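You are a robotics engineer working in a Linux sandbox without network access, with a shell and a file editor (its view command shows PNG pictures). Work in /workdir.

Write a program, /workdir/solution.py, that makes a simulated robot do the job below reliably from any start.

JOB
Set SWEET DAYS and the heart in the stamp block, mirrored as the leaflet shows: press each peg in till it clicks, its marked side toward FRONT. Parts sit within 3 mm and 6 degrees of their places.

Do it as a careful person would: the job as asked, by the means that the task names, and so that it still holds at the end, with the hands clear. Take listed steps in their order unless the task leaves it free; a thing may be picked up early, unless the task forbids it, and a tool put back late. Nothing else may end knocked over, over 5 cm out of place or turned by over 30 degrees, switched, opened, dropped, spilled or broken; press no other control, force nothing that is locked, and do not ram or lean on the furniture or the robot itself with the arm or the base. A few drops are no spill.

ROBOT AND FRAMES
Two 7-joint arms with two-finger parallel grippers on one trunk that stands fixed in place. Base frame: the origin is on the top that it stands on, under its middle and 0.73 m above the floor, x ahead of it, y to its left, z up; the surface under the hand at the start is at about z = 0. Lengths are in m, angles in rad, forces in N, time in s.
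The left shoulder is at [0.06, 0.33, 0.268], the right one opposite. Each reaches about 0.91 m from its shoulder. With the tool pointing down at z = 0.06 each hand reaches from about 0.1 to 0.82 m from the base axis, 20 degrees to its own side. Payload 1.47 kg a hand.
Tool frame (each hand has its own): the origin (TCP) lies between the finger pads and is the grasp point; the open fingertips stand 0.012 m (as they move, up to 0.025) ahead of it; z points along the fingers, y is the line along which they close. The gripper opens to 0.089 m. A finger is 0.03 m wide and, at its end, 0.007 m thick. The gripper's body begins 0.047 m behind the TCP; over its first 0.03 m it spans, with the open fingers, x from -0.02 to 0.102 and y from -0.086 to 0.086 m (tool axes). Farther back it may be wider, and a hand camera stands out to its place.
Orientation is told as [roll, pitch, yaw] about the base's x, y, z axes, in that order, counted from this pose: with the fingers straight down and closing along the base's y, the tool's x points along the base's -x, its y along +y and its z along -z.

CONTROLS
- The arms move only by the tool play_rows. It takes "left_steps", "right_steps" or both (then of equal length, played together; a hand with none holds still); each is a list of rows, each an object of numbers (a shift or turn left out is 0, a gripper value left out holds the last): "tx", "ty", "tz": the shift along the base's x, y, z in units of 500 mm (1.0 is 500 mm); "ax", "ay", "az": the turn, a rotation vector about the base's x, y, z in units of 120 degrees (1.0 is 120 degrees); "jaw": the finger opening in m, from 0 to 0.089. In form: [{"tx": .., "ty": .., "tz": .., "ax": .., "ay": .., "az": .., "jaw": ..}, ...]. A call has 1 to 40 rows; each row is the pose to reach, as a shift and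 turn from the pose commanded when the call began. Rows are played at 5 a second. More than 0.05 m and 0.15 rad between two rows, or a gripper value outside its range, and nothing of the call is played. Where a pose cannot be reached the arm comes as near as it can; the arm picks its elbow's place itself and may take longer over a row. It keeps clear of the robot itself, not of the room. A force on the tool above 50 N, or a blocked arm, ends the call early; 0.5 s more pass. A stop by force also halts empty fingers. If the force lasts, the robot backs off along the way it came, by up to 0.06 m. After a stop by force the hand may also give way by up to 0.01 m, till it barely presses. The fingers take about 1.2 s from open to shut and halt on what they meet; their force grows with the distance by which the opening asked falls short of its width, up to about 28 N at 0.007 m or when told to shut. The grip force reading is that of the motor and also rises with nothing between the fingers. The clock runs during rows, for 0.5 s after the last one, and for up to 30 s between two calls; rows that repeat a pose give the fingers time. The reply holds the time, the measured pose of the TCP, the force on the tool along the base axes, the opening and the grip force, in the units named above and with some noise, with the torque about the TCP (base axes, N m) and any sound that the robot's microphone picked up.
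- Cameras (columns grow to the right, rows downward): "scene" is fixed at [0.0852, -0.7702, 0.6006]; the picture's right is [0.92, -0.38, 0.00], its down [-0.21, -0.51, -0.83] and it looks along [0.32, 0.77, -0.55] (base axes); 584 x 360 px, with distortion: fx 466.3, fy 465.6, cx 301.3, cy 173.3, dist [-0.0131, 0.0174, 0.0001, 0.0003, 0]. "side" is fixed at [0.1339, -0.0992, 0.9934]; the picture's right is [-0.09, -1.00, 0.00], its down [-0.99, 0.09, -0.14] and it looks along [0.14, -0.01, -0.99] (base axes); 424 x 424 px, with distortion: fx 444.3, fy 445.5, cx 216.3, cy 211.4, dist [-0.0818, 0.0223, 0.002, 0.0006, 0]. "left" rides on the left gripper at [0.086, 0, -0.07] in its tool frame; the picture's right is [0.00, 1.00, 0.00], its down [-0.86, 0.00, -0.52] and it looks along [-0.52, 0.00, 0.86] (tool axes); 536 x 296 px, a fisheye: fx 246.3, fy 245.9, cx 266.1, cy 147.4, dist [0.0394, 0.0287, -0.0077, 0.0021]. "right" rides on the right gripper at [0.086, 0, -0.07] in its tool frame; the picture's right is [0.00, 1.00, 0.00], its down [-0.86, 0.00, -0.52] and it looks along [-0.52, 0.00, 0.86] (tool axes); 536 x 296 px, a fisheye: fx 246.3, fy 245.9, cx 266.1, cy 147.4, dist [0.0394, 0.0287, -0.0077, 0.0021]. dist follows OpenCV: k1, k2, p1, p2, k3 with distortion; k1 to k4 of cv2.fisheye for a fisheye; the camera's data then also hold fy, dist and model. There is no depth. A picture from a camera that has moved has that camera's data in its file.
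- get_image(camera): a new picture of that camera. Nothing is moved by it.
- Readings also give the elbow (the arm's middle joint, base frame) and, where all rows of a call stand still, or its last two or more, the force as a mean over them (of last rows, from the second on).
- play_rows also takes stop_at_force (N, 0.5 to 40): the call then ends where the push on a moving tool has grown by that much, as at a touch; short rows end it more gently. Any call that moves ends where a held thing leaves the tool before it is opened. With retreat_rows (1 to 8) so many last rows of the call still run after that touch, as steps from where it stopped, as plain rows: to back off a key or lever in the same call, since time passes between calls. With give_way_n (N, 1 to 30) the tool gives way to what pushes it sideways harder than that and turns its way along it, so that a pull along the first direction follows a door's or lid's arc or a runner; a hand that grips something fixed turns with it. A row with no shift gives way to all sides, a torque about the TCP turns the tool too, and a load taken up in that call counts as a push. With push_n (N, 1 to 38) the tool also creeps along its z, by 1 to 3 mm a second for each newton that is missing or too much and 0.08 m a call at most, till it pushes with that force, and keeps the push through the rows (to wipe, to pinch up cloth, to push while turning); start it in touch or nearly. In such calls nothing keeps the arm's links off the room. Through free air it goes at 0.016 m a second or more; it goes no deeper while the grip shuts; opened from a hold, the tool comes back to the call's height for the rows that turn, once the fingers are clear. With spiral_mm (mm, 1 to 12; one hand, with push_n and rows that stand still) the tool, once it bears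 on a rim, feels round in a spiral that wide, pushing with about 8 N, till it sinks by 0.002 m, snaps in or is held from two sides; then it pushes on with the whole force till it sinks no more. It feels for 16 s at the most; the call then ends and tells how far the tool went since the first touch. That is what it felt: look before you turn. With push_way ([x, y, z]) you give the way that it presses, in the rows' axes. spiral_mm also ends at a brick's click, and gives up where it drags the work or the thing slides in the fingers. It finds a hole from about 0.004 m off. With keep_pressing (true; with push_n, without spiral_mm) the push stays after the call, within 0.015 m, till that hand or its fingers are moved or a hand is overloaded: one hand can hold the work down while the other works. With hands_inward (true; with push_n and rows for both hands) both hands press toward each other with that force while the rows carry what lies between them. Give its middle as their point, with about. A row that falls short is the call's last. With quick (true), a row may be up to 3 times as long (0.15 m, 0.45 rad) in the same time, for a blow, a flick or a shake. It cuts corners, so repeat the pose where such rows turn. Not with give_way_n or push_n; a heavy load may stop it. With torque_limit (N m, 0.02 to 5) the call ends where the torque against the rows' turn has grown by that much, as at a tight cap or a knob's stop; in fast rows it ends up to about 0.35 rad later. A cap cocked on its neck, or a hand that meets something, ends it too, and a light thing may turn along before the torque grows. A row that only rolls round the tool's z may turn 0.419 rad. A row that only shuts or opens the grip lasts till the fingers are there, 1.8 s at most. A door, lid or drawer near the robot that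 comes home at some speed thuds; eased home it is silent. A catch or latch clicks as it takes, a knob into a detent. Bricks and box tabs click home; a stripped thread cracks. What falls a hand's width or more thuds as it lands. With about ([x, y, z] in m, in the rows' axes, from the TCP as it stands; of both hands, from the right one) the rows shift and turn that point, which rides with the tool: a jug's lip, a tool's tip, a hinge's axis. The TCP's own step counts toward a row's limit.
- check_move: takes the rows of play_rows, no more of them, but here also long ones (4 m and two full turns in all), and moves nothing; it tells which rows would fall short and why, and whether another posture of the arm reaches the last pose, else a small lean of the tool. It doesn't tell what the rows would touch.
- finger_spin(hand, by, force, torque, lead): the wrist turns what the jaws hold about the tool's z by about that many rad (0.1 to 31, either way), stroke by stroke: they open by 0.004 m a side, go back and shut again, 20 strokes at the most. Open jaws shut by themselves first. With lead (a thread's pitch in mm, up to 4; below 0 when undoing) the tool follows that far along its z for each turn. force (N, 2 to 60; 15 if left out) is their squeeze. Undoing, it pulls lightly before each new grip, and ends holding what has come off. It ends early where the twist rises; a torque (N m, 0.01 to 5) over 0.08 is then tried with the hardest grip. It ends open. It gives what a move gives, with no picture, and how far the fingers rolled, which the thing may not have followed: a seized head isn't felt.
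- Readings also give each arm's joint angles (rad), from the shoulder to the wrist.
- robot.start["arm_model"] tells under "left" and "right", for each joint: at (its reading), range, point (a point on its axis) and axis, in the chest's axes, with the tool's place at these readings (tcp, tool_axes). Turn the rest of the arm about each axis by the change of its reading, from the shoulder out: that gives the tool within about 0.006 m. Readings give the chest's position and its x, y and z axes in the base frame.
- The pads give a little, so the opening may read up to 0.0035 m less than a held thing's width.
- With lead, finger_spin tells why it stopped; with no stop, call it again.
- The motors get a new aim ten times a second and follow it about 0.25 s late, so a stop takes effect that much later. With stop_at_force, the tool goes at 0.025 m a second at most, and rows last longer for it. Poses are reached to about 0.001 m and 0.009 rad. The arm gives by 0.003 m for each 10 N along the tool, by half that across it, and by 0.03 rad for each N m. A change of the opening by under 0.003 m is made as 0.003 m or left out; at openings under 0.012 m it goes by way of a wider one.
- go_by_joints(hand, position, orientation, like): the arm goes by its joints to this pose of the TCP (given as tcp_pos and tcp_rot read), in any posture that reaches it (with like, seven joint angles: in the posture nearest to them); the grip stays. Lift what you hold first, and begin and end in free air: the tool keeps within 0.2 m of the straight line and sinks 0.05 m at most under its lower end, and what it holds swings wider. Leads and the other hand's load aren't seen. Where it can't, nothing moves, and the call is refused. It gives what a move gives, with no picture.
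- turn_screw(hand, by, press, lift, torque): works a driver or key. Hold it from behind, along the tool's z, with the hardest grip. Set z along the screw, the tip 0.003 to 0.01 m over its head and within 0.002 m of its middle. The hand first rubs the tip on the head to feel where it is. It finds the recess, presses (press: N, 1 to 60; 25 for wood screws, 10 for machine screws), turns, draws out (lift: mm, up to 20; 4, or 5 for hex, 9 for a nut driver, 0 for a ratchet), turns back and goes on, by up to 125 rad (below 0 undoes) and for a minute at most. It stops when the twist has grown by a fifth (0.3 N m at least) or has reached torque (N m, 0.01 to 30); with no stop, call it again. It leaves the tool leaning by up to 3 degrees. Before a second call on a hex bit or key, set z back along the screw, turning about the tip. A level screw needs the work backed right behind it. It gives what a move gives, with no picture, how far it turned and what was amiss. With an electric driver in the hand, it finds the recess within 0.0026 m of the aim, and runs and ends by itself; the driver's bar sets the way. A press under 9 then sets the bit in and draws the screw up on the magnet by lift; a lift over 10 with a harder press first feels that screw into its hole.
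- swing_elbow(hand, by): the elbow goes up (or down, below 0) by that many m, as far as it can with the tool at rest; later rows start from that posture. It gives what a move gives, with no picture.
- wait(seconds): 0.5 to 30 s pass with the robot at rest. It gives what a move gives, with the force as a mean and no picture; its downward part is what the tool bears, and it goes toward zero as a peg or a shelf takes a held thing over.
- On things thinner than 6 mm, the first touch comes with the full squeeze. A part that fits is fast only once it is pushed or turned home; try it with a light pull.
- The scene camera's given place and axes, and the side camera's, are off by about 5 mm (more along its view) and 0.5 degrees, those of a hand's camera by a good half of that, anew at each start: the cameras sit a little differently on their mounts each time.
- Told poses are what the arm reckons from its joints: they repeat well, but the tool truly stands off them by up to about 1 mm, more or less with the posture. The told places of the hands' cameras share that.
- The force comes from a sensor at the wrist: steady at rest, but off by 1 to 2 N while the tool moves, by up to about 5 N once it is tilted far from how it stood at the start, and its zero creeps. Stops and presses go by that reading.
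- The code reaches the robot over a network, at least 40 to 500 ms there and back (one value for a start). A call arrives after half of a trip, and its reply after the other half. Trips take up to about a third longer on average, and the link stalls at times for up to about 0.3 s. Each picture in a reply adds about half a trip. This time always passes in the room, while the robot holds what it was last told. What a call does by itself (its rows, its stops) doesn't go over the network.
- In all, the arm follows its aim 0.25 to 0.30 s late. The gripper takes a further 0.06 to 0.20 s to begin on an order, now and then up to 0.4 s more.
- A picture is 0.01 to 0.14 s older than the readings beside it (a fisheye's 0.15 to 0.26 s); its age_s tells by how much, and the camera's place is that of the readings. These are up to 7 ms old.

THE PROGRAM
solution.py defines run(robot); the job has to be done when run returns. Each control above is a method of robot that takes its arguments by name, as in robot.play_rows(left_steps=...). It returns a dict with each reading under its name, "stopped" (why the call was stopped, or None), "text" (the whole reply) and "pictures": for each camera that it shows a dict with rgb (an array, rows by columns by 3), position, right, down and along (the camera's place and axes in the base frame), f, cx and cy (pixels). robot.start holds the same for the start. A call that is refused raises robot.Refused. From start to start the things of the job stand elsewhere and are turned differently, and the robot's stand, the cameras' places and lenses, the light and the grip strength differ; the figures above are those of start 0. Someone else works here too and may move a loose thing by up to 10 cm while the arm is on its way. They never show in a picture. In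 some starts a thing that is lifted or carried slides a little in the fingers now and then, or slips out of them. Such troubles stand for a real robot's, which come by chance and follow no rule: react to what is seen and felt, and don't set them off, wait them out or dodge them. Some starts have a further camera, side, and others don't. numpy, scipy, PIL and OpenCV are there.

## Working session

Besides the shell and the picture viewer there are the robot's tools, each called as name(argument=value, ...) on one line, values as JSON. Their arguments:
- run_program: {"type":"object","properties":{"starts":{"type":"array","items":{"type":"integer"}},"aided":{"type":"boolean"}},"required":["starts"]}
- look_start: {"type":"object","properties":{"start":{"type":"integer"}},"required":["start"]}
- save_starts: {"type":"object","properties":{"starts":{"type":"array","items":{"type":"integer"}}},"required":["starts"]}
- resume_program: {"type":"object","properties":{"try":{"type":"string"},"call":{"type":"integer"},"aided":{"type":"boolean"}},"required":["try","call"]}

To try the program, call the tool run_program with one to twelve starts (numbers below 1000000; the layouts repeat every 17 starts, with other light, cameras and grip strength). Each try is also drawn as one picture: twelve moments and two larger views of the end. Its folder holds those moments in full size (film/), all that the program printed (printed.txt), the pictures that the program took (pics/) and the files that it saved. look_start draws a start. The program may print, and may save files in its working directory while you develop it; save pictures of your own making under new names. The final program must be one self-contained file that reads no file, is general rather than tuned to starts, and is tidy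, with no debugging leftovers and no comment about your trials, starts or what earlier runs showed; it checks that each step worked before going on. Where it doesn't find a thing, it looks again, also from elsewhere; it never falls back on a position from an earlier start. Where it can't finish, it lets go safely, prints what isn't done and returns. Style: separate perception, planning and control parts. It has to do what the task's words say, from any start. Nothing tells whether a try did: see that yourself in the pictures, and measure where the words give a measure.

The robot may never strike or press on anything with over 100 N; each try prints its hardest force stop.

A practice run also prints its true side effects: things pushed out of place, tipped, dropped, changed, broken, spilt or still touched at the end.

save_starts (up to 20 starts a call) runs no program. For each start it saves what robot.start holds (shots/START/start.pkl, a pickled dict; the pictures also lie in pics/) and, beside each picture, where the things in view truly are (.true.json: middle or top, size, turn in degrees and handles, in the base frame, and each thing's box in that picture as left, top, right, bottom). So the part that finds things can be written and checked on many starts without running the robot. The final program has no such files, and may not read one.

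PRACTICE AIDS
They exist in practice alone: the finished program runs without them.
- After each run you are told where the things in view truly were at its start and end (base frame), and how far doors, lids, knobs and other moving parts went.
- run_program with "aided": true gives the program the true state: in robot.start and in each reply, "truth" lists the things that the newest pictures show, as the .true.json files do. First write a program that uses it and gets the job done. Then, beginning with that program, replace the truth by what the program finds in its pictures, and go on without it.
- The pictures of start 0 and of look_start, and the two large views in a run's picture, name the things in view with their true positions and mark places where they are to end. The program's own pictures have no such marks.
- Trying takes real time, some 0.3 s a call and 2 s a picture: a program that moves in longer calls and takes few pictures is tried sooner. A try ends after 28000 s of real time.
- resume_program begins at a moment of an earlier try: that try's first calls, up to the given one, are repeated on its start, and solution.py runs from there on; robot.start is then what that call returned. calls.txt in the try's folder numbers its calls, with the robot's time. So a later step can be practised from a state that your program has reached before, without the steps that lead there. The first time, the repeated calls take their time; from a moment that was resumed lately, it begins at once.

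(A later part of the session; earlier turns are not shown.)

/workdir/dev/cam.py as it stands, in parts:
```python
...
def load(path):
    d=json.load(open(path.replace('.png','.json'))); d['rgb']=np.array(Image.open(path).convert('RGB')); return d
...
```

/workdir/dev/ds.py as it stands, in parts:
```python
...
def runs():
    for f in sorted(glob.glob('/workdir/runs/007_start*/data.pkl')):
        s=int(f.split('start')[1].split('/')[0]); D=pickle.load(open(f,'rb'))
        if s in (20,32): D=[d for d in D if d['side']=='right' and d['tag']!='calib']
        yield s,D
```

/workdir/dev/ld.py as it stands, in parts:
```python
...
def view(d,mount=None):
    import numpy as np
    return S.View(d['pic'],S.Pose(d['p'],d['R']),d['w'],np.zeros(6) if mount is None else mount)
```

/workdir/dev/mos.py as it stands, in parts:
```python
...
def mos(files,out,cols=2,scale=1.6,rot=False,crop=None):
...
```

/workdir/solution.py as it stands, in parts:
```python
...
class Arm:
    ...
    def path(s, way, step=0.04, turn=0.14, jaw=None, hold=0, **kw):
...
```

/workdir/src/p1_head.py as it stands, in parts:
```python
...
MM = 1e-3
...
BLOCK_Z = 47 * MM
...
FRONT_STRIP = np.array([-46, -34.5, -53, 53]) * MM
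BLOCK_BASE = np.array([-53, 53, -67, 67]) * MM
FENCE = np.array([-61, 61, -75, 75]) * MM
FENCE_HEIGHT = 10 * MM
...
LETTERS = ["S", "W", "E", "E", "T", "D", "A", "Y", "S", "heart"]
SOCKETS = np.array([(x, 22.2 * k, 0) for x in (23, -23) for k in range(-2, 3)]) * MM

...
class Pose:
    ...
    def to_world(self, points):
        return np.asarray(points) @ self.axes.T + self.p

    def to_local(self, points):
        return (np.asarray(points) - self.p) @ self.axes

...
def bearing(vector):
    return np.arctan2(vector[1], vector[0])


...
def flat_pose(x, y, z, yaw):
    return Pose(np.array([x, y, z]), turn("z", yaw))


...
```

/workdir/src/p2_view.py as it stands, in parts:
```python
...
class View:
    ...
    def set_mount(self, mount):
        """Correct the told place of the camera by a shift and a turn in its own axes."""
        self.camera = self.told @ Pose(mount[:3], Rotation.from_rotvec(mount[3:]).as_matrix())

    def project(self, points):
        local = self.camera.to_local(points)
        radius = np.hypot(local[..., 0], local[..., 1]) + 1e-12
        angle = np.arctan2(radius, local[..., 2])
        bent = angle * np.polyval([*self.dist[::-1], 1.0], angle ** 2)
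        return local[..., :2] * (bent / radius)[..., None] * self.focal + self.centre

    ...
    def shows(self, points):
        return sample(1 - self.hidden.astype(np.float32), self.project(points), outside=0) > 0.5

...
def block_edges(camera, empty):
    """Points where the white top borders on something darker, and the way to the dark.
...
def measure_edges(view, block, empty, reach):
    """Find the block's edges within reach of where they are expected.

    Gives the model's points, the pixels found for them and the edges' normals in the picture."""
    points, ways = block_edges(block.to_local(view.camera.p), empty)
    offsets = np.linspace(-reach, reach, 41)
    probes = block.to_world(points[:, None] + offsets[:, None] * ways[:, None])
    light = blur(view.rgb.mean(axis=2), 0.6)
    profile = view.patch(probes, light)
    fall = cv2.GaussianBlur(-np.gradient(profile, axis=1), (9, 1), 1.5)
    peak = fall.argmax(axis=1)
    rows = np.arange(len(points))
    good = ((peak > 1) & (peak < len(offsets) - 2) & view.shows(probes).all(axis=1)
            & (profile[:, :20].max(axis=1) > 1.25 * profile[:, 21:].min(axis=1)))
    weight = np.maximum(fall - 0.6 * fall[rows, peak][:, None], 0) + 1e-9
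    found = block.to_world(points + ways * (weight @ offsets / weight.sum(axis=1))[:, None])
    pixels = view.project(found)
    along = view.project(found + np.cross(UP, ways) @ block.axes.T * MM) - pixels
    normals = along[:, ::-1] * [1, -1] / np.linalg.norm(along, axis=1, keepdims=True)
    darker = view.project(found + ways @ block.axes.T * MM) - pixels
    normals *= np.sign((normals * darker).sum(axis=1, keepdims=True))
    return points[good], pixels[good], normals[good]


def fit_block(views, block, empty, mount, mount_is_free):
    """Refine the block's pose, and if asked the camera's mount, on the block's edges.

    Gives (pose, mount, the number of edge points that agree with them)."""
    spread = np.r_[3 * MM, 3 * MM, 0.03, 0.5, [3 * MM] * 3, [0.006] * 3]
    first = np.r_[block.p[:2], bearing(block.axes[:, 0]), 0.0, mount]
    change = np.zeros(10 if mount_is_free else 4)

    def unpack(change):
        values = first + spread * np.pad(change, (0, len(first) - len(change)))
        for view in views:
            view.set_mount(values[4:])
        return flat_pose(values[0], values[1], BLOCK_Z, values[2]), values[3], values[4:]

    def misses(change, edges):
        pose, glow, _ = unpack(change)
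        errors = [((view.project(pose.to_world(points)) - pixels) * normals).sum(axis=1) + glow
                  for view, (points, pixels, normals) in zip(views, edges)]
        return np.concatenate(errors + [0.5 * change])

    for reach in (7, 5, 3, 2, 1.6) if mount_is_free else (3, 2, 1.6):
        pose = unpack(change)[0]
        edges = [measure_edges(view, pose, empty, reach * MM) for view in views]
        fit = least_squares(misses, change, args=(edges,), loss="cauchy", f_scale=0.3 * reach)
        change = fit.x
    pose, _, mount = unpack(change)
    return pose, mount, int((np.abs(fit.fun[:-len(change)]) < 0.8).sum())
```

```bash
cd /workdir; cat dev/base.py; echo ------; cat dev/kin.py; echo -----; cat dev/ds.py; echo -----; cat dev/ld.py; echo -----; cat dev/t_block.py; echo ----; cat dev/mos.py; echo ----; cat dev/cam.py; ls runs
```

```text
import numpy as np, cv2, pickle, json
from scipy.spatial.transform import Rotation as Rot
R0 = np.diag([-1.0, 1.0, -1.0])
def rot(rpy): return Rot.from_euler('xyz', rpy).as_matrix() @ R0
def rpy(R): return Rot.from_matrix(R @ R0).as_euler('xyz')
class Arm:
    def __init__(s, robot, side):
        s.robot, s.side = robot, side
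        s.take(robot.start); s.sync()
    def take(s, r):
        s.r = r
        s.p = np.array(r[s.side+'_tcp_pos']); s.R = rot(r[s.side+'_tcp_rot'])
        s.f = np.array(r[s.side+'_wrist_force']); s.w = r[s.side+'_width']; s.q=np.array(r[s.side+'_joint angles'])
    def sync(s): s.cp, s.cR = s.p.copy(), s.R.copy()
    def rows(s, way, step=0.04, turn=0.14, jaw=None, hold=0):
        out=[]; p,R=s.cp,s.cR
        for (p1,R1) in way:
            p1=np.array(p1,float); R1 = R if R1 is None else R1
            rv=Rot.from_matrix(R1@R.T).as_rotvec()
            n=max(1,int(np.ceil(max(np.linalg.norm(p1-p)/step,np.linalg.norm(rv)/turn))))
            for i in range(1,n+1): out.append((p+(p1-p)*i/n, Rot.from_rotvec(rv*i/n).as_matrix()@R))
            p,R=p1,R1
        out+= [out[-1]]*hold
        return out
    def enc(s, poses, jaw=None):
        rows=[]
        for p,R in poses:
            d=(p-s.cp)/0.5; a=Rot.from_matrix(R@s.cR.T).as_rotvec()/np.radians(120)
            row=dict(tx=d[0],ty=d[1],tz=d[2],ax=a[0],ay=a[1],az=a[2])
            if jaw is not None: row['jaw']=jaw
            rows.append({k:float(v) for k,v in row.items()})
        return rows
    def path(s, way, step=0.04, turn=0.14, jaw=None, hold=0, **kw):
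        poses=s.rows(way,step,turn,hold=hold)
        while poses:
            part,poses=poses[:20 if len(poses)>20 else 40],poses[20 if len(poses)>20 else 40:]
            r=s.robot.play_rows(**{s.side+'_steps':s.enc(part,jaw)},**kw)
            s.take(r)
            if r['stopped'] or 'push_n' in kw or 'out of reach' in r['text']:
                s.sync(); return r
            s.cp,s.cR=part[-1]
        return r
    def go(s,p,R=None,**kw): return s.path([(p,R)],**kw)
    def jaw(s,w,**kw): return s.path([(s.cp,s.cR)],jaw=w,**kw)
    def pic(s):
        r=s.robot.get_image(camera=s.side); return r['pictures'][s.side]
def truth(r,T=None):
    T={} if T is None else T
    tr=r['truth']
    return tr

def say(tag,A):
    r=A.r; extra={k:v for k,v in r.items() if v is not None and not any(x in k for x in ('tcp_','wrist','width','grip_f','joint angles','joints allow','elbow','chest','truth','pictures','text','mean force','stopped in')) }
    print(tag,np.round(A.p,4),np.round(rpy(A.R),3),A.f,A.w,r[A.side+'_grip_force'],extra)
def pegs(r,name): return [(t['centre'],t['yaw'],t['tilt']) for t in r['truth'] if name in t['name']]
------
import numpy as np, pickle
from scipy.spatial.transform import Rotation as Rot
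R0 = np.diag([-1.0, 1.0, -1.0])
def rot(rpy): return Rot.from_euler('xyz', rpy).as_matrix() @ R0
def tilt(yaw,t): return rot([0,t,yaw])
class Kin:
    def __init__(s,st,side):
        m=st['arm_model'][side]; s.at=np.array(m['at']); s.rng=np.array(m['range']); o=np.array(st['chest position'])
        s.pt=np.array(m['point'])+o; s.ax=np.array(m['axis']); s.ax/=np.linalg.norm(s.ax,axis=1)[:,None]
        s.tcp=np.array(m['tcp'])+o; s.R=np.array(m['tool_axes']).T
    def fk(s,q):
        R=np.eye(3); t=np.zeros(3); P=[];A=[]
        Rs=Rot.from_rotvec(s.ax*(q-s.at)[:,None]).as_matrix()
        for i in range(7):
            P.append(R@s.pt[i]+t); A.append(R@s.ax[i])
            t=t+R@(s.pt[i]-Rs[i]@s.pt[i]); R=R@Rs[i]
        return R@s.tcp+t,R@s.R,np.array(P),np.array(A)
    def ik(s,p,R,q,pref=None,it=60):
        q=np.array(q,float)
        for k in range(it):
            tp,tR,P,A=s.fk(q)
            e=np.r_[p-tp,0.3*Rot.from_matrix(R@tR.T).as_rotvec()]
            J=np.vstack([np.cross(A,tp-P).T,0.3*A.T])
            Ji=J.T@np.linalg.inv(J@J.T+1e-4*np.eye(6))
            d=Ji@e
            if pref is not None and k<it-10: d+= (np.eye(7)-Ji@J)@(pref-q)*0.2
            d*=min(1,0.3/(np.abs(d).max()+1e-9))
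            q=np.clip(q+d,s.rng[:,0]+0.05,s.rng[:,1]-0.05)
            if pref is None and np.linalg.norm(e)<1e-4: break
        return q,np.linalg.norm(e)
-----
import pickle,glob,numpy as np
def runs():
    for f in sorted(glob.glob('/workdir/runs/007_start*/data.pkl')):
        s=int(f.split('start')[1].split('/')[0]); D=pickle.load(open(f,'rb'))
        if s in (20,32): D=[d for d in D if d['side']=='right' and d['tag']!='calib']
        yield s,D
-----
import glob,sys,types
def build():
    return ''.join(open(f).read() for f in sorted(glob.glob('/workdir/src/p*.py')))
S=types.ModuleType('S'); sys.modules['S']=S; exec(compile(build(),'sol','exec'),S.__dict__)
def view(d,mount=None):
    import numpy as np
    return S.View(d['pic'],S.Pose(d['p'],d['R']),d['w'],np.zeros(6) if mount is None else mount)
-----
import sys,time,pickle; sys.path.insert(0,'/workdir/dev')
from ds import *; from ld import *
np.set_printoptions(precision=1,suppress=True,linewidth=200)
M={}
for s,D in runs():
    for side in ('left','right'):
        E=[d for d in D if d['side']==side]
        if not E: continue
        b=np.array([t for t in E[0]['truth'] if 'block' in t['name']][0]['centre'])
        t0=time.time(); pose,m=S.find_block(view(E[0])); t1=time.time()
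        V=[view(d) for d in E if d['tag']=='calib']
        if not V: print(s,side,round(m,2),(pose.p-b)[:2]*1000); continue
        p2,mount,n=S.fit_block(V,pose,range(10),np.zeros(6),True)
        singles=[S.fit_block([v],p2,range(10),mount,False) for v in V]
        print(s,side,round(m,2),(pose.p-b)[:2]*1000,round(np.degrees(S.bearing(pose.axes[:,0]))),'|',(p2.p-b)[:2]*1000,np.degrees(S.bearing(p2.axes[:,0])).round(2),mount[:3]*1000,np.degrees(mount[3:]),n,np.array([(x[0].p-p2.p)[:2]*1000 for x in singles]).ravel(),'%.1f %.1f'%(t1-t0,time.time()-t1))
        M[s,side]=mount,p2.p,p2.axes
pickle.dump(M,open('/workdir/dev/mounts.pkl','wb'))
----
import sys
from PIL import Image, ImageDraw
def mos(files,out,cols=2,scale=1.6,rot=False,crop=None):
    ims=[Image.open(f).convert('RGB') for f in files]
    if crop: ims=[i.crop(crop) for i in ims]
    if rot: ims=[i.rotate(180) for i in ims]
    ims=[i.resize((int(i.width*scale),int(i.height*scale)),Image.LANCZOS) for i in ims]
    w=max(i.width for i in ims);h=max(i.height for i in ims)
    M=Image.new('RGB',(w*cols,h*((len(ims)+cols-1)//cols)))
    for k,i in enumerate(ims):
        ImageDraw.Draw(i).text((3,3),files[k].split('/')[-1],fill=(255,255,0))
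        M.paste(i,((k%cols)*w,(k//cols)*h))
    M.save(out)
----
import numpy as np, cv2, json
from PIL import Image
def load(path):
    d=json.load(open(path.replace('.png','.json'))); d['rgb']=np.array(Image.open(path).convert('RGB')); return d
def proj(c,P):
    P=np.asarray(P,float); Q=(P-np.array(c['position']))@np.array([c['right'],c['down'],c['along']]).T
    k=c['dist']
    if c['model']=='fisheye':
        r=np.hypot(Q[...,0],Q[...,1])+1e-12; t=np.arctan2(r,Q[...,2]); t2=t*t
        s=t*(1+t2*(k[0]+t2*(k[1]+t2*(k[2]+t2*k[3]))))/r
        x,y=Q[...,0]*s,Q[...,1]*s
    else:
        x,y=Q[...,0]/Q[...,2],Q[...,1]/Q[...,2]; r2=x*x+y*y; s=1+r2*(k[0]+r2*(k[1]+r2*k[4]))
        x,y=x*s+2*k[2]*x*y+k[3]*(r2+2*x*x), y*s+k[2]*(r2+2*y*y)+2*k[3]*x*y
    return np.stack([c['f']*x+c['cx'],c['fy']*y+c['cy']],-1)
def ortho(c,o,u,v,w,h,res):
    a=(np.arange(w)-(w-1)/2)*res; b=(np.arange(h)-(h-1)/2)*res
    P=np.array(o)+a[None,:,None]*np.array(u,float)+b[:,None,None]*np.array(v,float)
    uv=proj(c,P).astype(np.float32)
    return cv2.remap(c['rgb'],uv[...,0],uv[...,1],cv2.INTER_CUBIC)
002_start0
003_start0
004_start0
005_start2
006_start2
007_start17
007_start18
007_start20
007_start21
007_start23
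007_start24
007_start26
007_start27
007_start29
007_start31
007_start32
007_start33
```

```bash
cd /workdir; cat solution.py | sed -n 60,200p; python -c "
import sys; sys.path.insert(0,'dev')
from ds import *
for s,D in runs():
    print(s,[(d['tag'][:3],d['side'][0]) for d in D].__len__(), {t:sum(d['tag']==t for d in D) for t in ('survey','calib','station','hover')})
print(D[0]['truth'][:4]); print(D[0]['pic'].keys())
"; ls runs/007_start17/pics | head -50
```

```text
        r=robot.get_image(camera=A.side); data.append(dict(tag=tag,side=A.side,pic=r['pictures'][A.side],truth=r['truth'],p=A.p,R=A.R,w=A.w,q=A.q)); return r
    yaw={'left':0.,'right':0.}; sg={'left':1,'right':-1}
    def go(A,p,y,jaw=None):
        A.sync(); n=int(abs(y-yaw[A.side])/1.0)+1
        way=[(A.cp+(np.array(p)-A.cp)*(i+1)/n,rot([0,0,yaw[A.side]+(y-yaw[A.side])*(i+1)/n])) for i in range(n)]
        r=A.path(way,hold=1,jaw=jaw); yaw[A.side]=y
        if np.linalg.norm(A.p-p)>0.003: print('short',p,y,A.p,A.q)
    T={}
    for s,A in H.items(): go(A,[0.38,0.42*sg[s],0.28],sg[s]*1.57,jaw=0.04)
    for s,A in H.items():
        go(A,[0.42,0.12*sg[s],0.26],sg[s]*np.pi); r=snap(A,'survey')
        b=[t for t in r['truth'] if 'block' in t['name']][0]['centre']
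        az=np.arctan2(b[1]-0.33*sg[s],b[0]-0.06)
        for d in (1.6,0,-1.6)[::sg[s]]:
            go(A,[b[0],b[1],0.12],sg[s]*np.pi+d); snap(A,'calib')
        go(A,[b[0]+0.07,b[1]+0.16*sg[s],0.2],sg[s]*np.pi); r=snap(A,'station')
        for t in [t for t in r['truth'] if 'peg' in t['name'] and (t['centre'][1]-b[1])*sg[s]>0]:
            c=t['centre']; az=np.arctan2(c[1]-0.33*sg[s],c[0]-0.06)
            for k in range(2 if t['tilt'] else 1):
                go(A,[c[0]+rng.normal()*0.004,c[1]+rng.normal()*0.004,0.09],az+sg[s]*np.pi+rng.uniform(-2,2)); snap(A,'hover')
        go(A,[0.38,0.42*sg[s],0.28],sg[s]*1.57)
    pickle.dump(data,open('data.pkl','wb'))
17 21 {'survey': 2, 'calib': 6, 'station': 2, 'hover': 11}
18 24 {'survey': 2, 'calib': 6, 'station': 2, 'hover': 14}
20 7 {'survey': 1, 'calib': 0, 'station': 1, 'hover': 5}
21 26 {'survey': 2, 'calib': 6, 'station': 2, 'hover': 16}
23 23 {'survey': 2, 'calib': 6, 'station': 2, 'hover': 13}
24 23 {'survey': 2, 'calib': 6, 'station': 2, 'hover': 13}
26 23 {'survey': 2, 'calib': 6, 'station': 2, 'hover': 13}
27 23 {'survey': 2, 'calib': 6, 'station': 2, 'hover': 13}
29 23 {'survey': 2, 'calib': 6, 'station': 2, 'hover': 13}
31 22 {'survey': 2, 'calib': 6, 'station': 2, 'hover': 12}
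32 8 {'survey': 1, 'calib': 0, 'station': 1, 'hover': 6}
33 22 {'survey': 2, 'calib': 6, 'station': 2, 'hover': 12}
[{'name': 'pink letter peg', 'centre': [0.378, 0.211, 0.027], 'size': [0.018, 0.018, 0.027], 'yaw': -95.0, 'tilt': 90, 'foot_top_z': [0.018, 0.036]}, {'name': 'teal letter peg', 'centre': [0.25, -0.14, 0.032], 'size': [0.018, 0.018, 0.027], 'yaw': -90.0, 'tilt': 0, 'foot_top_z': [0.018, 0.045]}, {'name': 'yellow letter peg', 'centre': [0.25, 0.14, 0.032], 'size': [0.018, 0.018, 0.027], 'yaw': -90.0, 'tilt': 0, 'foot_top_z': [0.018, 0.045]}, {'name': 'yellow letter peg', 'centre': [0.38, -0.23, 0.032], 'size': [0.018, 0.018, 0.027], 'yaw': 90.0, 'tilt': 0, 'foot_top_z': [0.018, 0.045]}]
dict_keys(['position', 'right', 'down', 'along', 'f', 'cx', 'cy', 'fy', 'dist', 'model', 'age_s', 'rgb'])
000_left.json
000_left.png
000_right.json
000_right.png
000_scene.json
000_scene.png
000_side.json
000_side.png
005_left.json
005_left.png
008_left.json
008_left.png
010_left.json
010_left.png
013_left.json
013_left.png
015_left.json
015_left.png
018_left.json
018_left.png
022_left.json
022_left.png
026_left.json
026_left.png
029_left.json
029_left.png
031_left.json
031_left.png
035_right.json
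035_right.png
038_right.json
038_right.png
040_right.json
040_right.png
043_right.json
043_right.png
045_right.json
045_right.png
048_right.json
048_right.png
052_right.json
052_right.png
054_right.json
054_right.png
057_right.json
057_right.png
061_right.json
061_right.png
063_right.json
063_right.png
```

```bash
cd /workdir; python -c "
import sys; sys.path.insert(0,'dev')
from mos import *
d='runs/007_start21/pics/'
import glob
f=sorted(glob.glob(d+'*_left.png'))[1:7]
mos(f,'pics/m.png',cols=2,scale=1.7)
"
```

```text
(no output)
```

View /workdir/pics/m.png

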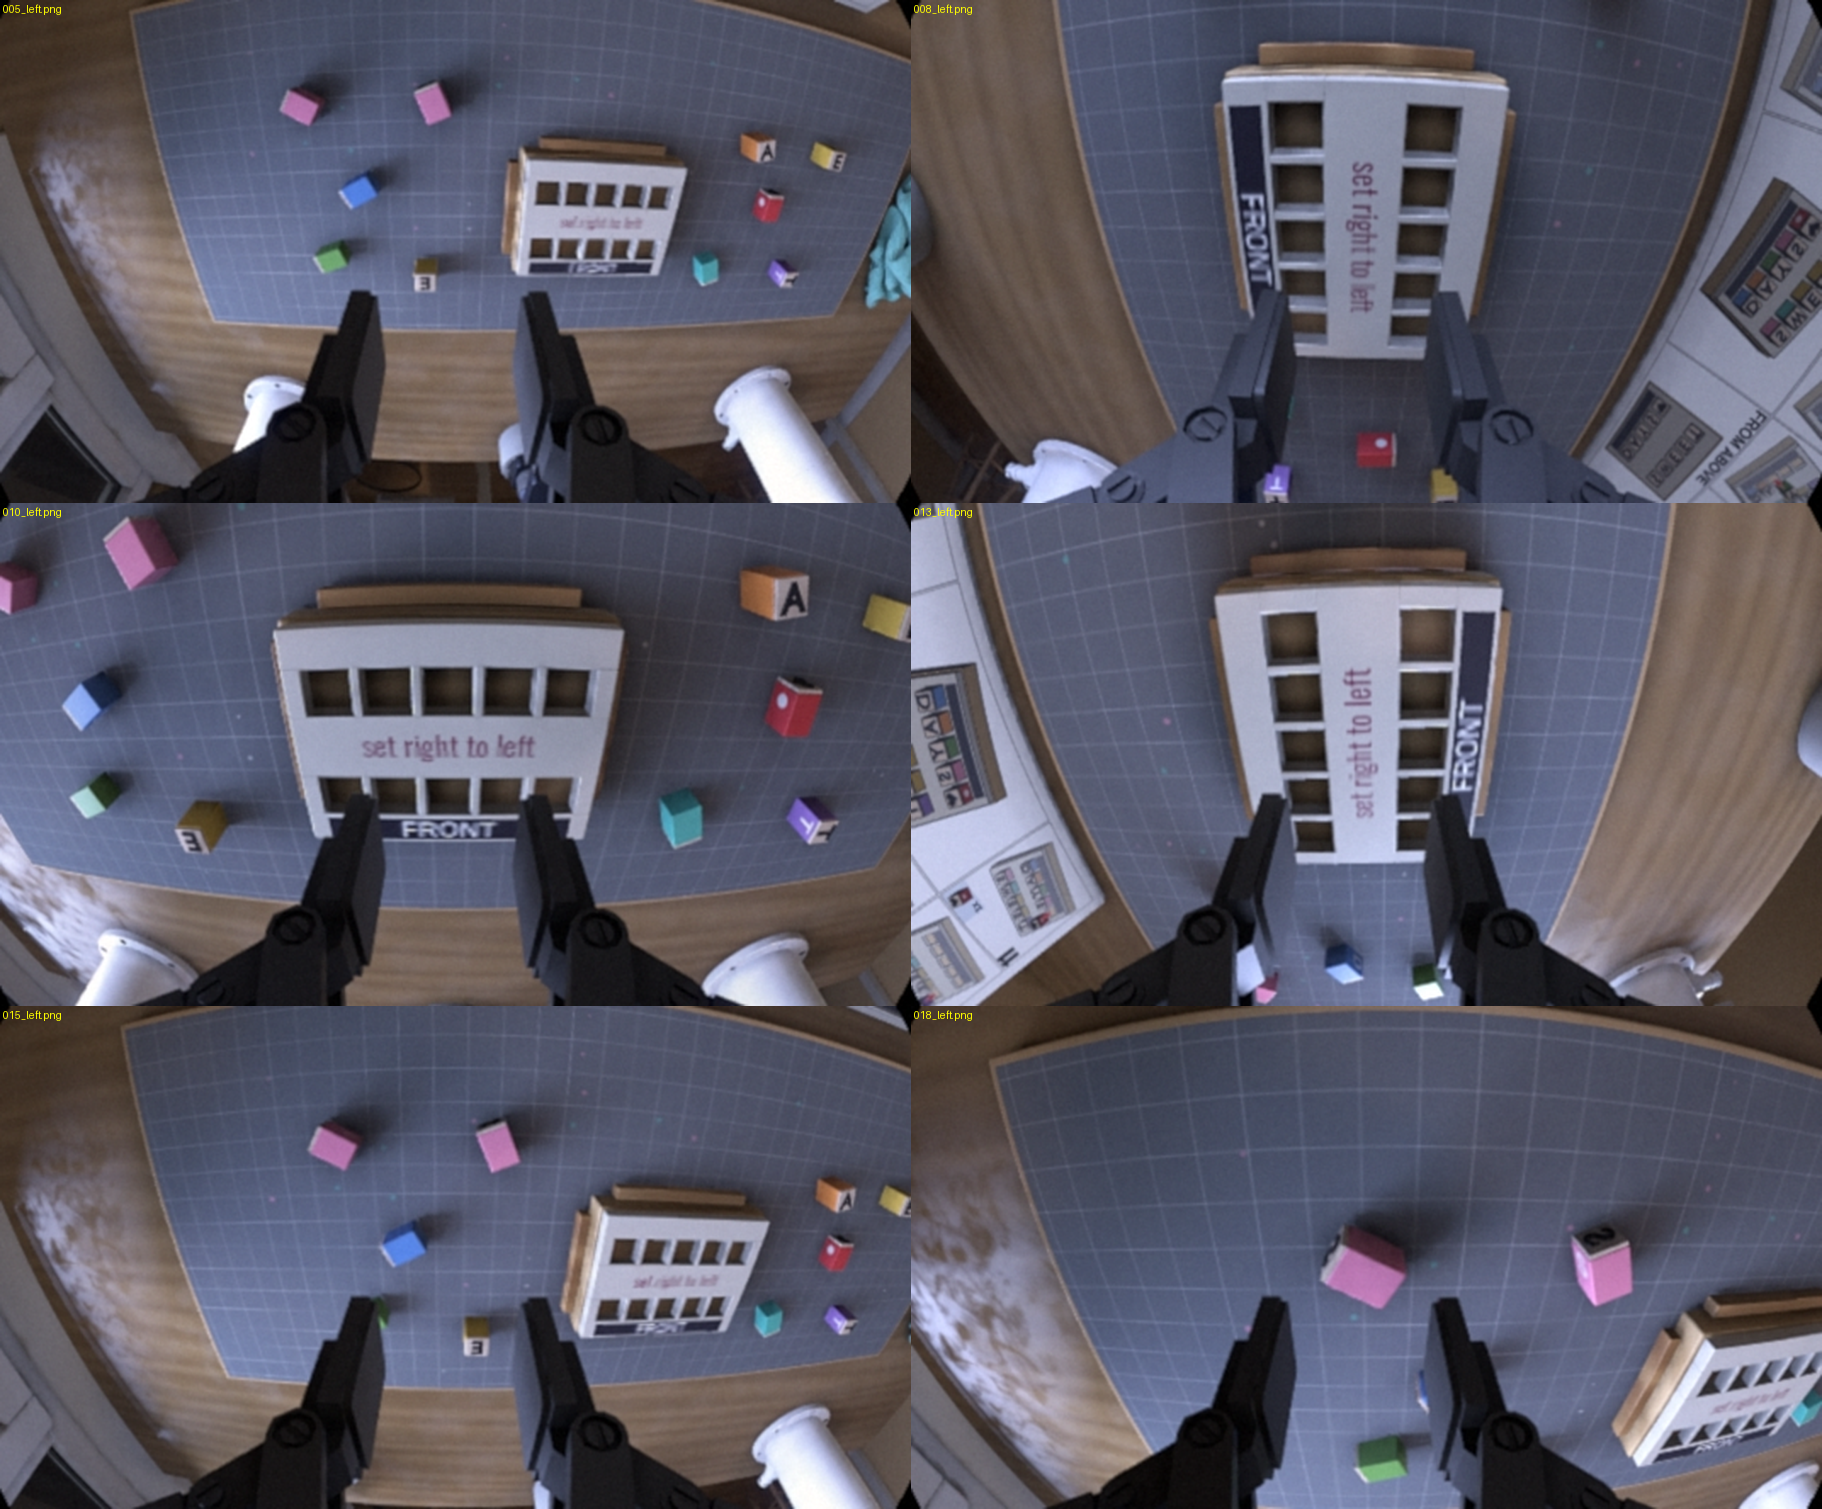

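```bash
cd /workdir; cat > dev/ba.py <<'EOF'
import sys,time,pickle; sys.path.insert(0,'/workdir/dev')
from ds import *; from ld import *
from scipy.optimize import least_squares
from scipy.sparse import lil_matrix
np.set_printoptions(precision=2,suppress=True,linewidth=200)
M=pickle.load(open('dev/mounts.pkl','rb'))
sets=[]
for s,D in runs():
    for side in ('left','right'):
        if (s,side) not in M or (s,side) in((23,'left'),(33,'right')): continue
        E=[d for d in D if d['side']==side and d['tag'] in('calib','station','survey')]
        mount,p,ax=M[s,side]; V=[view(d,mount) for d in E]
        sets.append(dict(k=(s,side),V=V,x=np.r_[p[:2]*1000,np.degrees(S.bearing(ax[:,0])),0,mount[:3]*1000,np.degrees(mount[3:])]))
# globals: plate4 strip4 halfx halfy pitch row
g=np.r_[S.PLATE*1000,S.FRONT_STRIP*1000,S.SOCKET_HALF*1000,S.SOCKET_HALF*1000,22.2,23]
def classify(points,ways):
    # jacobian of the point wrt globals
    J=np.zeros((len(points),3,12))
    for i,(p,w) in enumerate(zip(points*1000,ways)):
        a=int(np.argmax(abs(w))); done=False
        for off,r in((0,S.PLATE*1000),(4,S.FRONT_STRIP*1000)):
            for k in (2*a,2*a+1):
                if abs(p[a]-r[k])<1e-6 and (off==0 or p[0]<-34): J[i,a,off+k]=1; done=True
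        if not done:
            J[i,a,8+a]=-w[a]
            J[i,1,10]=round(p[1]/22.2); J[i,0,11]=np.sign(p[0])
    return J/1000
def un(x): return S.flat_pose(x[0]/1000,x[1]/1000,S.BLOCK_Z,np.radians(x[2])),x[3],np.r_[x[4:7]/1000,np.radians(x[7:])]
g0=g.copy()
for it in range(2):
    for t in sets:
        pose,glow,mount=un(t['x']); t['E']=[]
        for v in t['V']:
            v.set_mount(mount); e=S.measure_edges(v,pose,range(10),0.0022)
            pts,ways=S.block_edges(pose.to_local(v.camera.p),range(10))
            w=[ways[np.argmin(np.abs(pts-q).sum(1))] for q in e[0]]
            t['E'].append(e+(classify(e[0],w),))
    def res(X):
        out=[]
        for i,t in enumerate(sets):
            x=X[12+10*i:22+10*i]; pose,glow,mount=un(x)
            for v,(pts,pix,nor,J) in zip(t['V'],t['E']):
                v.set_mount(mount)
                r=((v.project(pose.to_world(pts+J@(X[:12]-g0)))-pix)*nor).sum(1)+glow
                out.append(np.sign(r)*0.5*np.sqrt(np.log1p((r/0.5)**2)))
            out.append(0.5*x[4:]/[3,3,5,.3,.3,.3])
        return np.concatenate(out)
    X=np.r_[g,np.concatenate([t['x'] for t in sets])]
    n=[sum(len(e[0]) for e in t['E'])+6 for t in sets]; Sp=lil_matrix((sum(n),len(X)),dtype=int); Sp[:,:12]=1; o=0
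    for i,k in enumerate(n): Sp[o:o+k,12+10*i:22+10*i]=1; o+=k
    from scipy.optimize._numdiff import approx_derivative
    for k in range(12):
        r=res(X); J=approx_derivative(res,X,sparsity=Sp,abs_step=1e-4,method='2-point')
        X=X-np.linalg.solve((J.T@J).toarray()+1e-3*np.eye(len(X)),J.T@r)
    g=X[:12]; print(g,np.sqrt(np.mean(res(X)**2)))
    for i,t in enumerate(sets): t['x']=X[12+10*i:22+10*i]
A=np.array([t['x'] for t in sets])
for t in sets: print(t['k'],t['x'])
print(A.mean(0),A.std(0))
EOF
time python dev/ba.py
```

```text
[-49.16  49.05 -63.03  62.76 -47.46 -35.61 -54.38  53.82   9.61   9.54  22.69  23.65] 0.22764245269384636
[-49.45  49.45 -63.19  62.88 -47.84 -35.86 -54.81  54.29   9.67   9.61  22.88  23.82] 0.2130101286731428
(17, 'left') [ 309.07 -100.55   -0.09    0.32    0.4    -0.25   -3.31   -0.19    0.12    0.18]
(17, 'right') [ 310.23 -100.45   -0.06    0.3     1.04   -0.06    1.69   -0.2     0.02    0.31]
(18, 'left') [359.6   49.28   0.08   0.2   -1.46  -1.13  -0.18   0.05   0.03  -0.14]
(18, 'right') [360.51  49.99  -0.1    0.25   2.27  -0.09   5.57  -0.11   0.01  -0.14]
(21, 'left') [360.34   0.94   0.01   0.28   1.1    2.76   1.77   0.06  -0.05  -0.24]
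(21, 'right') [360.43   1.08   0.01   0.48   2.7   -0.21   3.71  -0.35  -0.    -0.24]
(23, 'right') [309.26 -99.56  -0.05   0.32   0.58   0.35  -2.16  -0.11   0.17   0.36]
(24, 'left') [359.75   0.09  -0.08   0.15  -0.47  -1.58   2.51  -0.28   0.24   0.25]
(24, 'right') [359.12  -0.17  -0.1    0.29  -0.55  -1.07   1.88  -0.34  -0.21  -0.04]
(26, 'left') [360.1   -0.51  -0.01   0.1    2.14  -0.41   0.    -0.33  -0.41   0.17]
(26, 'right') [360.52   0.82  -0.03   0.4    0.64   0.99  -2.76  -0.35   0.1   -0.26]
(27, 'left') [310.66 -49.58   0.05   0.13  -2.9    2.1    6.88   0.26   0.26   0.16]
(27, 'right') [310.2  -47.93   0.02   0.13   2.61   0.39  -0.55  -0.01  -0.08  -0.19]
(29, 'left') [359.89   0.4   -0.05   0.07  -0.55   1.33   6.75  -0.22   0.11  -0.12]
(29, 'right') [359.32   0.21  -0.07   0.28   2.6   -0.19   2.56  -0.17   0.04  -0.4 ]
(31, 'left') [309.76  99.88   0.07   0.43  -1.59   1.27  -7.18  -0.23   0.49  -0.13]
(31, 'right') [310.92 100.04   0.05   0.24   1.37   1.3   -3.51  -0.23  -0.32   0.09]
(33, 'left') [310.01   0.62  -0.05   0.2   -2.72  -0.46  -0.15  -0.61   0.02  -0.08]
[337.76  -5.3   -0.02   0.25   0.4    0.28   0.75  -0.19   0.03  -0.03] [24.82 57.39  0.06  0.11  1.73  1.12  3.63  0.19  0.2   0.21]
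real	0m6.336s
user	0m6.229s
sys	0m0.264s
```

```bash
cd /workdir; cat runs/004_start0/printed.txt | cut -c1-260 | tail -40; ls runs/004_start0
```

```text
side [ 0.4198 -0.3003  0.1596] [-0.559  0.003 -0.621] [-0.2 -0.5  0.7] 0.0396 0.0 {'t': 5.0}
back [ 0.42   -0.3     0.1594] [ 0.    -0.555 -2.191] [-0.5 -0.4  0.5] 0.0396 0.1 {'t': 8.4}
[ 0.927 -0.929 -0.621  3.056 -0.59   1.    -0.703]
grip [ 0.2495 -0.2348  0.0588] [ 0.    -0.002 -1.571] [-0.3  0.   0.4] 0.018 27.6 {'t': 13.7}
over [ 0.3327 -0.117   0.0901] [ 0.    -0.002 -1.571] [-0.1  0.   0.5] 0.018 27.4 {'t': 18.4}
z 0.088 [ 0.3329 -0.1168  0.0877] [ 0.    -0.002 -1.571] [-0.2 -0.2  0.5] 0.018 28.1 {'t': 19.6}
z 0.087 [ 0.3334 -0.117   0.0876] [ 0.002 -0.005 -1.572] [ 1.7 -2.2  3.7] 0.018 28.6 {'t': 20.6}
z 0.086 [ 0.3334 -0.1169  0.0871] [ 0.002 -0.005 -1.572] [ 1.4 -2.5  4.6] 0.018 28.3 {'t': 21.6}
z 0.085 [ 0.3336 -0.1172  0.0867] [ 0.002 -0.005 -1.572] [ 1.3 -2.6  4.7] 0.018 27.3 {'t': 22.7}
z 0.084 [ 0.3337 -0.1171  0.0851] [ 0.002 -0.005 -1.572] [ 1.2 -2.8  5.1] 0.018 27.8 {'t': 23.7}
z 0.083 [ 0.3337 -0.1171  0.085 ] [ 0.002 -0.005 -1.572] [ 1.  -2.9  5.7] 0.018 27.7 {'t': 24.8}
z 0.082 [ 0.3337 -0.1171  0.0846] [ 0.002 -0.005 -1.572] [ 0.4 -3.3  7.6] 0.018 27.9 {'t': 25.8}
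z 0.081 [ 0.3338 -0.117   0.0833] [ 0.002 -0.007 -1.573] [ 0.  -3.5  8.2] 0.018 27.9 {'t': 26.9}
z 0.080 [ 0.3338 -0.1169  0.0831] [ 0.002 -0.007 -1.573] [-0.2 -3.4  8.6] 0.018 28.0 {'t': 27.9}
z 0.079 [ 0.3336 -0.1166  0.0825] [ 0.    -0.007 -1.573] [-0.9 -4.2 10.4] 0.018 28.0 {'t': 28.9}
z 0.078 [ 0.3335 -0.1166  0.0797] [ 0.002 -0.005 -1.572] [ 0.4 -3.3  6.3] 0.018 27.5 {'t': 29.9, 'heard': 'snap'}
z 0.077 [ 0.3338 -0.1165  0.0787] [ 0.002 -0.005 -1.572] [ 0.4 -3.1  6.3] 0.018 28.0 {'t': 31.0}
z 0.076 [ 0.3338 -0.1165  0.0783] [ 0.    -0.005 -1.572] [-0.1 -3.7  8.3] 0.018 28.2 {'t': 32.0}
z 0.075 [ 0.3339 -0.1165  0.0783] [ 0.    -0.007 -1.573] [-0.5 -4.   9.2] 0.018 27.7 {'t': 33.1}
z 0.074 [ 0.3339 -0.1164  0.0782] [ 0.    -0.007 -1.573] [-1.2 -4.6 11.8] 0.018 28.3 {'t': 34.1}
z 0.073 [ 0.3339 -0.1165  0.0782] [ 0.    -0.005 -1.573] [-1.5 -3.7 13.6] 0.018 27.9 {'t': 35.1}
z 0.072 [ 0.3339 -0.1165  0.0781] [ 0.    -0.007 -1.573] [-2.7 -4.5 16.8] 0.018 28.1 {'t': 36.2}
z 0.071 [ 0.3339 -0.1165  0.0781] [ 0.    -0.007 -1.573] [-3.6 -5.3 19.4] 0.018 27.5 {'t': 37.2}
z 0.070 [ 0.334  -0.1165  0.0781] [-0.002 -0.007 -1.573] [-4.5 -6.  22.3] 0.018 27.5 {'t': 38.2}
z 0.069 [ 0.3342 -0.1165  0.078 ] [-0.002 -0.007 -1.573] [-5.5 -6.9 25.2] 0.018 27.7 {'t': 39.3}
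z 0.068 [ 0.3343 -0.1164  0.0779] [-0.002 -0.009 -1.573] [-6.7 -7.7 28.2] 0.018 28.2 {'t': 40.3}
z 0.067 [ 0.3345 -0.1165  0.0776] [-0.002 -0.007 -1.573] [-7.7 -8.1 30.4] 0.018 28.1 {'t': 41.3}
[([0.334, -0.122, 0.051], -90.0, 1)]
open [ 0.3338 -0.1171  0.0779] [-0.002 -0.009 -1.575] [0.1 0.  0.6] 0.0299 0.1 {'t': 43.6}
[([0.334, -0.122, 0.051], -90.0, 1)]
calls.txt
film
film.png
pics
printed.txt
solution.py
```

```bash
cd /workdir; sed -i 's/^PLATE = .*/PLATE = np.array([-49.7, 49.7, -63.4, 63.4]) * MM/; s/^FRONT_STRIP = .*/FRONT_STRIP = np.array([-48, -36, -55, 55]) * MM/; s/^SOCKET_HALF = .*/SOCKET_HALF = 9.7 * MM/; s/(x, 22.2 \* k, 0) for x in (23, -23)/(x, 23 * k, 0) for x in (24, -24)/' src/p1_head.py; python dev/t_block.py; sed -i 's/22\.2,23\]/23,24]/; s/p\[1\]\/22.2/p[1]\/23/; s/p\[0\]<-34/p[0]<-35/' dev/ba.py; python dev/ba.py | head -2;  python dev/ba.py | tail -1
```

```text
17 left 0.74 [0. 6.] 0 | [-0.9 -0.6] -0.01 [ 0.6 -0.1 -4. ] [-0.1  0.1  0.1] 555 [-0.  -0.   0.1 -0.1  0.   0. ] 0.3 0.2
17 right 0.72 [0. 0.] 0 | [ 0.2 -0.5] 0.25 [0.7 0.4 1.2] [-0.   0.1  0. ] 563 [-0.   0.   0.1  0.1  0.  -0. ] 0.3 0.2
18 left 0.8 [-2. -2.] 0 | [-0.4 -0.8] -0.09 [-1.1 -1.1 -0.8] [ 0.1 -0.1 -0. ] 574 [ 0.  -0.   0.1 -0.   0.   0. ] 0.3 0.2
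18 right 0.75 [2. 6.] 0 | [ 0.5 -0.1] -0.24 [2.1 0.  5.1] [-0.   0.1  0. ] 557 [ 0.   0.1  0.3 -0.2 -0.   0.1] 0.3 0.2
20 right 0.79 [-2.  0.]
21 left 0.8 [2. 2.] 0 | [0.3 0.9] -0.23 [1.5 3.3 1.3] [ 0.3 -0.2 -0. ] 623 [ 0.   0.  -0.1  0.1 -0.  -0.1] 0.3 0.2
21 right 0.79 [2. 6.] 0 | [0.4 1. ] -0.16 [2.6 0.2 3.2] [-0.2  0.  -0. ] 581 [-0.  -0.1  0.1  0.2  0.  -0.1] 0.3 0.2
23 left 0.75 [4. 4.] 0 | [0.3 0.7] 9.84 [-15.3   4.1  -0.3] [-0.   5.1 -8.4] 624 [-0.   0.   0.1 -0.   0.   0.1] 0.3 0.3
23 right 0.73 [0. 2.] 0 | [-0.7  0.3] 0.13 [ 1.1  0.5 -2.5] [-0. -0.  0.] 567 [-0.   0.3  0.5 -0.1 -0.1 -0.2] 0.3 0.2
24 left 0.77 [0. 2.] 0 | [-0.2  0.1] -0.64 [ 0.1 -1.7  2. ] [-0.3  0.   0.8] 586 [ 0.  -0.2  0.1  0.2 -0.1  0. ] 0.3 0.2
24 right 0.76 [ 0. -2.] 0 | [-0.9 -0.2] -0.08 [-1.  -1.1  1.3] [-0.3 -0.1 -0. ] 581 [-0.   0.   0.1  0.1 -0.  -0.1] 0.3 0.2
26 left 0.79 [2. 0.] 0 | [ 0.1 -0.6] 0.3 [ 1.4  0.  -0.7] [-0.1 -0.2 -0. ] 608 [ 0.  0.  0. -0. -0. -0.] 0.3 0.2
26 right 0.77 [4. 2.] 0 | [0.5 0.8] -0.29 [ 0.8  1.1 -3.3] [-0.3  0.  -0. ] 576 [-0.   0.2  0.4 -0.1 -0.1 -0.1] 0.3 0.2
27 left 0.76 [ 0. -2.] 0 | [0.7 0.4] 0.09 [-2.3  1.8  6.3] [0.2 0.  0. ] 621 [ 0.  -0.1  0.1  0.1 -0.  -0. ] 0.3 0.2
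27 right 0.77 [0. 4.] 0 | [0.2 2. ] -0.12 [ 2.1  0.9 -1.2] [0.2 0.1 0. ] 589 [ 0.   0.1  0.1 -0.2 -0.   0.1] 0.3 0.2
29 left 0.7 [2. 0.] 0 | [-0.1  0.3] -0.18 [0.  1.2 6.1] [-0.2 -0.1 -0.1] 605 [-0.  -0.   0.2  0.  -0.   0.1] 0.3 0.2
29 right 0.71 [0. 4.] 0 | [-0.7  0.2] -0.36 [ 2.5 -0.2  2. ] [-0.1  0.1 -0.1] 582 [ 0.  -0.   0.1  0.   0.   0. ] 0.3 0.2
31 left 0.73 [2. 2.] 0 | [-0.2 -0.2] -0.28 [-0.8  1.2 -7.7] [-0.2  0.2  0.2] 585 [ 0.  -0.2  0.3  0.2 -0.1  0. ] 0.3 0.2
31 right 0.77 [ 4. -4.] 0 | [ 0.9 -0. ] 0.32 [ 0.7  1.2 -4.1] [-0.2 -0.1 -0.1] 626 [-0.   0.2  0.2 -0.1 -0.  -0. ] 0.3 0.2
32 right 0.76 [ 2. -2.]
33 left 0.7 [2. 0.] 0 | [-0.   0.6] -0.22 [-2.1  0.1 -0.7] [-0.4 -0.2  0. ] 583 [ 0.  -0.2  0.3  0.4 -0.  -0.1] 0.3 0.2
33 right 0.7 [ 4. -2.] 0 | [-1.2  1.7] -0.05 [-1.1  1.7 -1.2] [-0.2 -0.2 -0. ] 617 [-0.   0.2  0.3 -0.1 -0.  -0.1] 0.3 0.2
[-49.82  49.71 -63.92  63.57 -48.1  -36.12 -55.13  54.56   9.73   9.64  23.    23.96] 0.2237672488117003
[-49.75  49.65 -63.86  63.51 -48.14 -36.07 -55.16  54.59   9.77   9.68  22.99  23.95] 0.22233769556844588
[337.77  -5.29  -0.03   0.29   0.39   0.45  -0.08  -0.12   0.04  -0.02] [24.82 57.39  0.07  0.12  1.7   1.11  3.64  0.18  0.22  0.21]
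```

```bash
cd /workdir; python - <<'EOF'
import re
s=open('src/p2_view.py').read()
a=s.index('def fit_block(')
s=s[:a]+'''def fit_block(views, block, empty, mount, mount_is_free):
    """Refine the block's pose, and if asked the camera's mount, on the block's edges.

    Gives (pose, mount, the share of the edge points in view that agree with them)."""
    spread = np.r_[3 * MM, 3 * MM, 0.03, 0.5, 2 * MM, 2 * MM, 4 * MM, [0.004] * 3]
    first = np.r_[block.p[:2], bearing(block.axes[:, 0]), 0.0, mount]
    change = np.zeros(10 if mount_is_free else 4)

    def unpack(change):
        values = first + spread * np.pad(change, (0, len(first) - len(change)))
        for view in views:
            view.set_mount(values[4:])
        return flat_pose(values[0], values[1], BLOCK_Z, values[2]), values[3], values[4:]

    def misses(change):
        pose, glow, _ = unpack(change)
        return np.concatenate([((view.project(pose.to_world(points)) - pixels) * normals).sum(axis=1)
                               for view, (points, pixels, normals, _) in zip(views, edges)]) + glow

    def cost(change):
        miss = misses(change) / scale
        return np.r_[scale * np.sign(miss) * np.sqrt(np.log1p(miss ** 2)), 0.5 * change]

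    for reach in (7, 5, 3, 2, 1.6) if mount_is_free else (3, 2, 1.6):
        edges = [measure_edges(view, unpack(change)[0], empty, reach * MM) for view in views]
        scale = 0.3 * reach
        change = least_squares(cost, change, diff_step=1e-3, max_nfev=20).x
    agree = (np.abs(misses(change)) < 0.8).sum() / max(sum(edge[3] for edge in edges), 40)
    pose, _, mount = unpack(change)
    return pose, mount, agree
'''
s=s.replace('''    Gives the model's points, the pixels found for them and the edges' normals in the picture."""''','''    Gives the model's points, the pixels found for them, the edges' normals in the picture
    and the number of points that were in view."""''')
s=s.replace('''    good = ((peak > 1) & (peak < len(offsets) - 2) & view.shows(probes).all(axis=1)
''','''    in_view = view.shows(probes).all(axis=1)
    good = (in_view & (peak > 1) & (peak < len(offsets) - 2)
''')
s=s.replace("return points[good], pixels[good], normals[good]","return points[good], pixels[good], normals[good], in_view.sum()")
s=s.replace("diff_step=1e-3, ","")
open('src/p2_view.py','w').write(s)
s=open('src/p1_head.py').read()
s=s.replace("[-49.7, 49.7, -63.4, 63.4]","[-49.7, 49.7, -63.7, 63.7]")
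s=s.replace("[-53, 53, -67, 67]","[-55, 55, -69, 69]").replace("[-61, 61, -75, 75]","[-63, 63, -77, 77]")
open('src/p1_head.py','w').write(s)
s=open('dev/t_block.py').read()
s=s.replace("p2,mount,n=S.fit_block(V,","p2,mount,n=S.fit_block(V+[view(E[0])],").replace(",n,np.array",",round(n,2),[round(float(x[2]),2) for x in singles],np.array")
open('dev/t_block.py','w').write(s)
EOF
python dev/t_block.py
```

```text
17 left 0.74 [0. 6.] 0 | [-0.9 -0.6] -0.06 [-0.  -0.5 -4.1] [-0.3  0.3  0.2] 0.77 [0.99, 0.78, 0.93] [-0.   0.   0.  -0.1  0.   0. ] 0.3 0.3
17 right 0.72 [0. 0.] 0 | [ 0.2 -0.5] 0.08 [ 1.1 -0.1  1.1] [-0.2  0.   0.2] 0.81 [0.95, 0.79, 1.0] [-0.  -0.  -0.   0.1  0.  -0. ] 0.3 0.3
18 left 0.8 [-2. -2.] 0 | [-0.4 -0.8] 0.04 [-1.2 -1.2 -0.9] [ 0.1 -0.1 -0.1] 0.86 [0.98, 0.89, 0.98] [ 0.  0. -0.  0.  0.  0.] 0.3 0.3
18 right 0.75 [2. 6.] 0 | [ 0.5 -0.1] -0.08 [ 2.1 -0.1  5. ] [-0.1  0.1 -0.1] 0.84 [0.95, 0.87, 0.99] [ 0.   0.2  0.1 -0.1 -0.   0.1] 0.3 0.3
20 right 0.79 [-2.  0.]
21 left 0.8 [2. 2.] 0 | [0.3 0.9] -0.21 [1.6 3.1 1.1] [ 0.2 -0.2 -0.1] 0.88 [0.97, 0.97, 1.0] [ 0.   0.1 -0.2  0.1 -0.  -0.2] 0.3 0.3
21 right 0.79 [2. 6.] 0 | [0.4 1.1] 0.16 [ 2.4 -0.2  3. ] [-0.3  0.1 -0.3] 0.82 [1.0, 0.8, 0.99] [-0.1 -0.2  0.   0.1  0.  -0.1] 0.3 0.3
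23 left 0.75 [4. 4.] 0 | [0.3 0.7] 0.16 [-1.   2.8 -1.2] [-0.1  0.  -0.1] 0.87 [0.99, 0.98, 0.98] [-0.1  0.1  0.  -0.2  0.   0.2] 0.3 0.3
23 right 0.73 [0. 2.] 0 | [-0.8  0.3] 0.38 [ 0.5  0.5 -2.7] [-0.   0.2 -0.1] 0.82 [0.99, 0.82, 0.98] [-0.   0.3  0.3 -0.1 -0.1 -0.1] 0.3 0.3
24 left 0.77 [0. 2.] 0 | [-0.3  0.1] -0.06 [-0.2 -1.4  1.8] [-0.2  0.1  0.2] 0.86 [1.0, 0.98, 0.97] [ 0.  -0.2  0.1  0.2 -0.1 -0. ] 0.3 0.3
24 right 0.76 [ 0. -2.] 0 | [-0.9 -0.2] -0.05 [-0.7 -1.1  1.1] [-0.3 -0.1 -0.1] 0.85 [1.0, 0.86, 0.99] [-0. -0.  0.  0. -0. -0.] 0.3 0.3
26 left 0.79 [2. 0.] 0 | [ 0.1 -0.6] -0.19 [ 2.5 -0.3 -0.8] [-0.3 -0.5  0.3] 0.91 [1.0, 0.91, 1.0] [ 0.   0.  -0.1  0.  -0.  -0. ] 0.3 0.3
26 right 0.77 [4. 2.] 0 | [0.5 0.7] 0.04 [ 0.1  1.  -3.4] [-0.3  0.3 -0.3] 0.81 [0.96, 0.81, 0.99] [-0.   0.2  0.2 -0.1 -0.  -0. ] 0.3 0.3
27 left 0.76 [ 0. -2.] 0 | [0.6 0.4] 0.26 [-2.7  1.6  6.2] [ 0.1  0.2 -0.1] 0.92 [0.99, 0.99, 1.0] [ 0.  -0.1  0.   0.1 -0.1 -0.1] 0.3 0.3
27 right 0.77 [0. 4.] 0 | [0.2 2. ] 0.25 [ 2.   0.3 -1.2] [ 0.   0.1 -0.4] 0.93 [1.0, 0.95, 0.99] [ 0.   0.1 -0.  -0.2 -0.1  0.1] 0.3 0.3
29 left 0.7 [2. 0.] 0 | [-0.1  0.3] -0.06 [-0.5  1.2  6. ] [-0.2  0.1 -0.1] 0.91 [1.0, 0.92, 0.99] [-0.   0.   0.1 -0.  -0.   0.1] 0.3 0.3
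29 right 0.71 [0. 4.] 0 | [-0.7  0.2] -0.14 [ 2.5 -0.4  1.9] [-0.2  0.1 -0.3] 0.86 [1.0, 0.87, 1.0] [ 0.  -0.1 -0.1  0.   0.   0. ] 0.3 0.3
31 left 0.73 [2. 2.] 0 | [-0.3 -0.2] 0.13 [-1.8  1.3 -7.9] [-0.2  0.6 -0.2] 0.8 [0.96, 0.81, 1.0] [ 0.  -0.1  0.1  0.1 -0.1 -0. ] 0.3 0.3
31 right 0.77 [ 4. -4.] 0 | [ 0.9 -0.1] 0.0 [ 1.2  1.3 -4.2] [-0.2 -0.3  0.2] 0.87 [1.0, 0.98, 0.99] [ 0.   0.2  0.1 -0.1 -0.   0. ] 0.3 0.3
32 right 0.76 [ 2. -2.]
33 left 0.7 [2. 0.] 0 | [-0.   0.6] -0.28 [-2.5 -0.2 -0.8] [-0.5 -0.1  0.1] 0.88 [0.99, 0.89, 1.0] [ 0.1 -0.2  0.1  0.2 -0.1 -0.1] 0.3 0.3
33 right 0.7 [ 4. -2.] 0 | [-1.2  1.7] 0.31 [-0.8  1.2 -1.3] [-0.4 -0.3 -0.4] 0.92 [0.99, 0.96, 0.99] [-0.   0.2  0.2 -0.1 -0.  -0.1] 0.3 0.3
```

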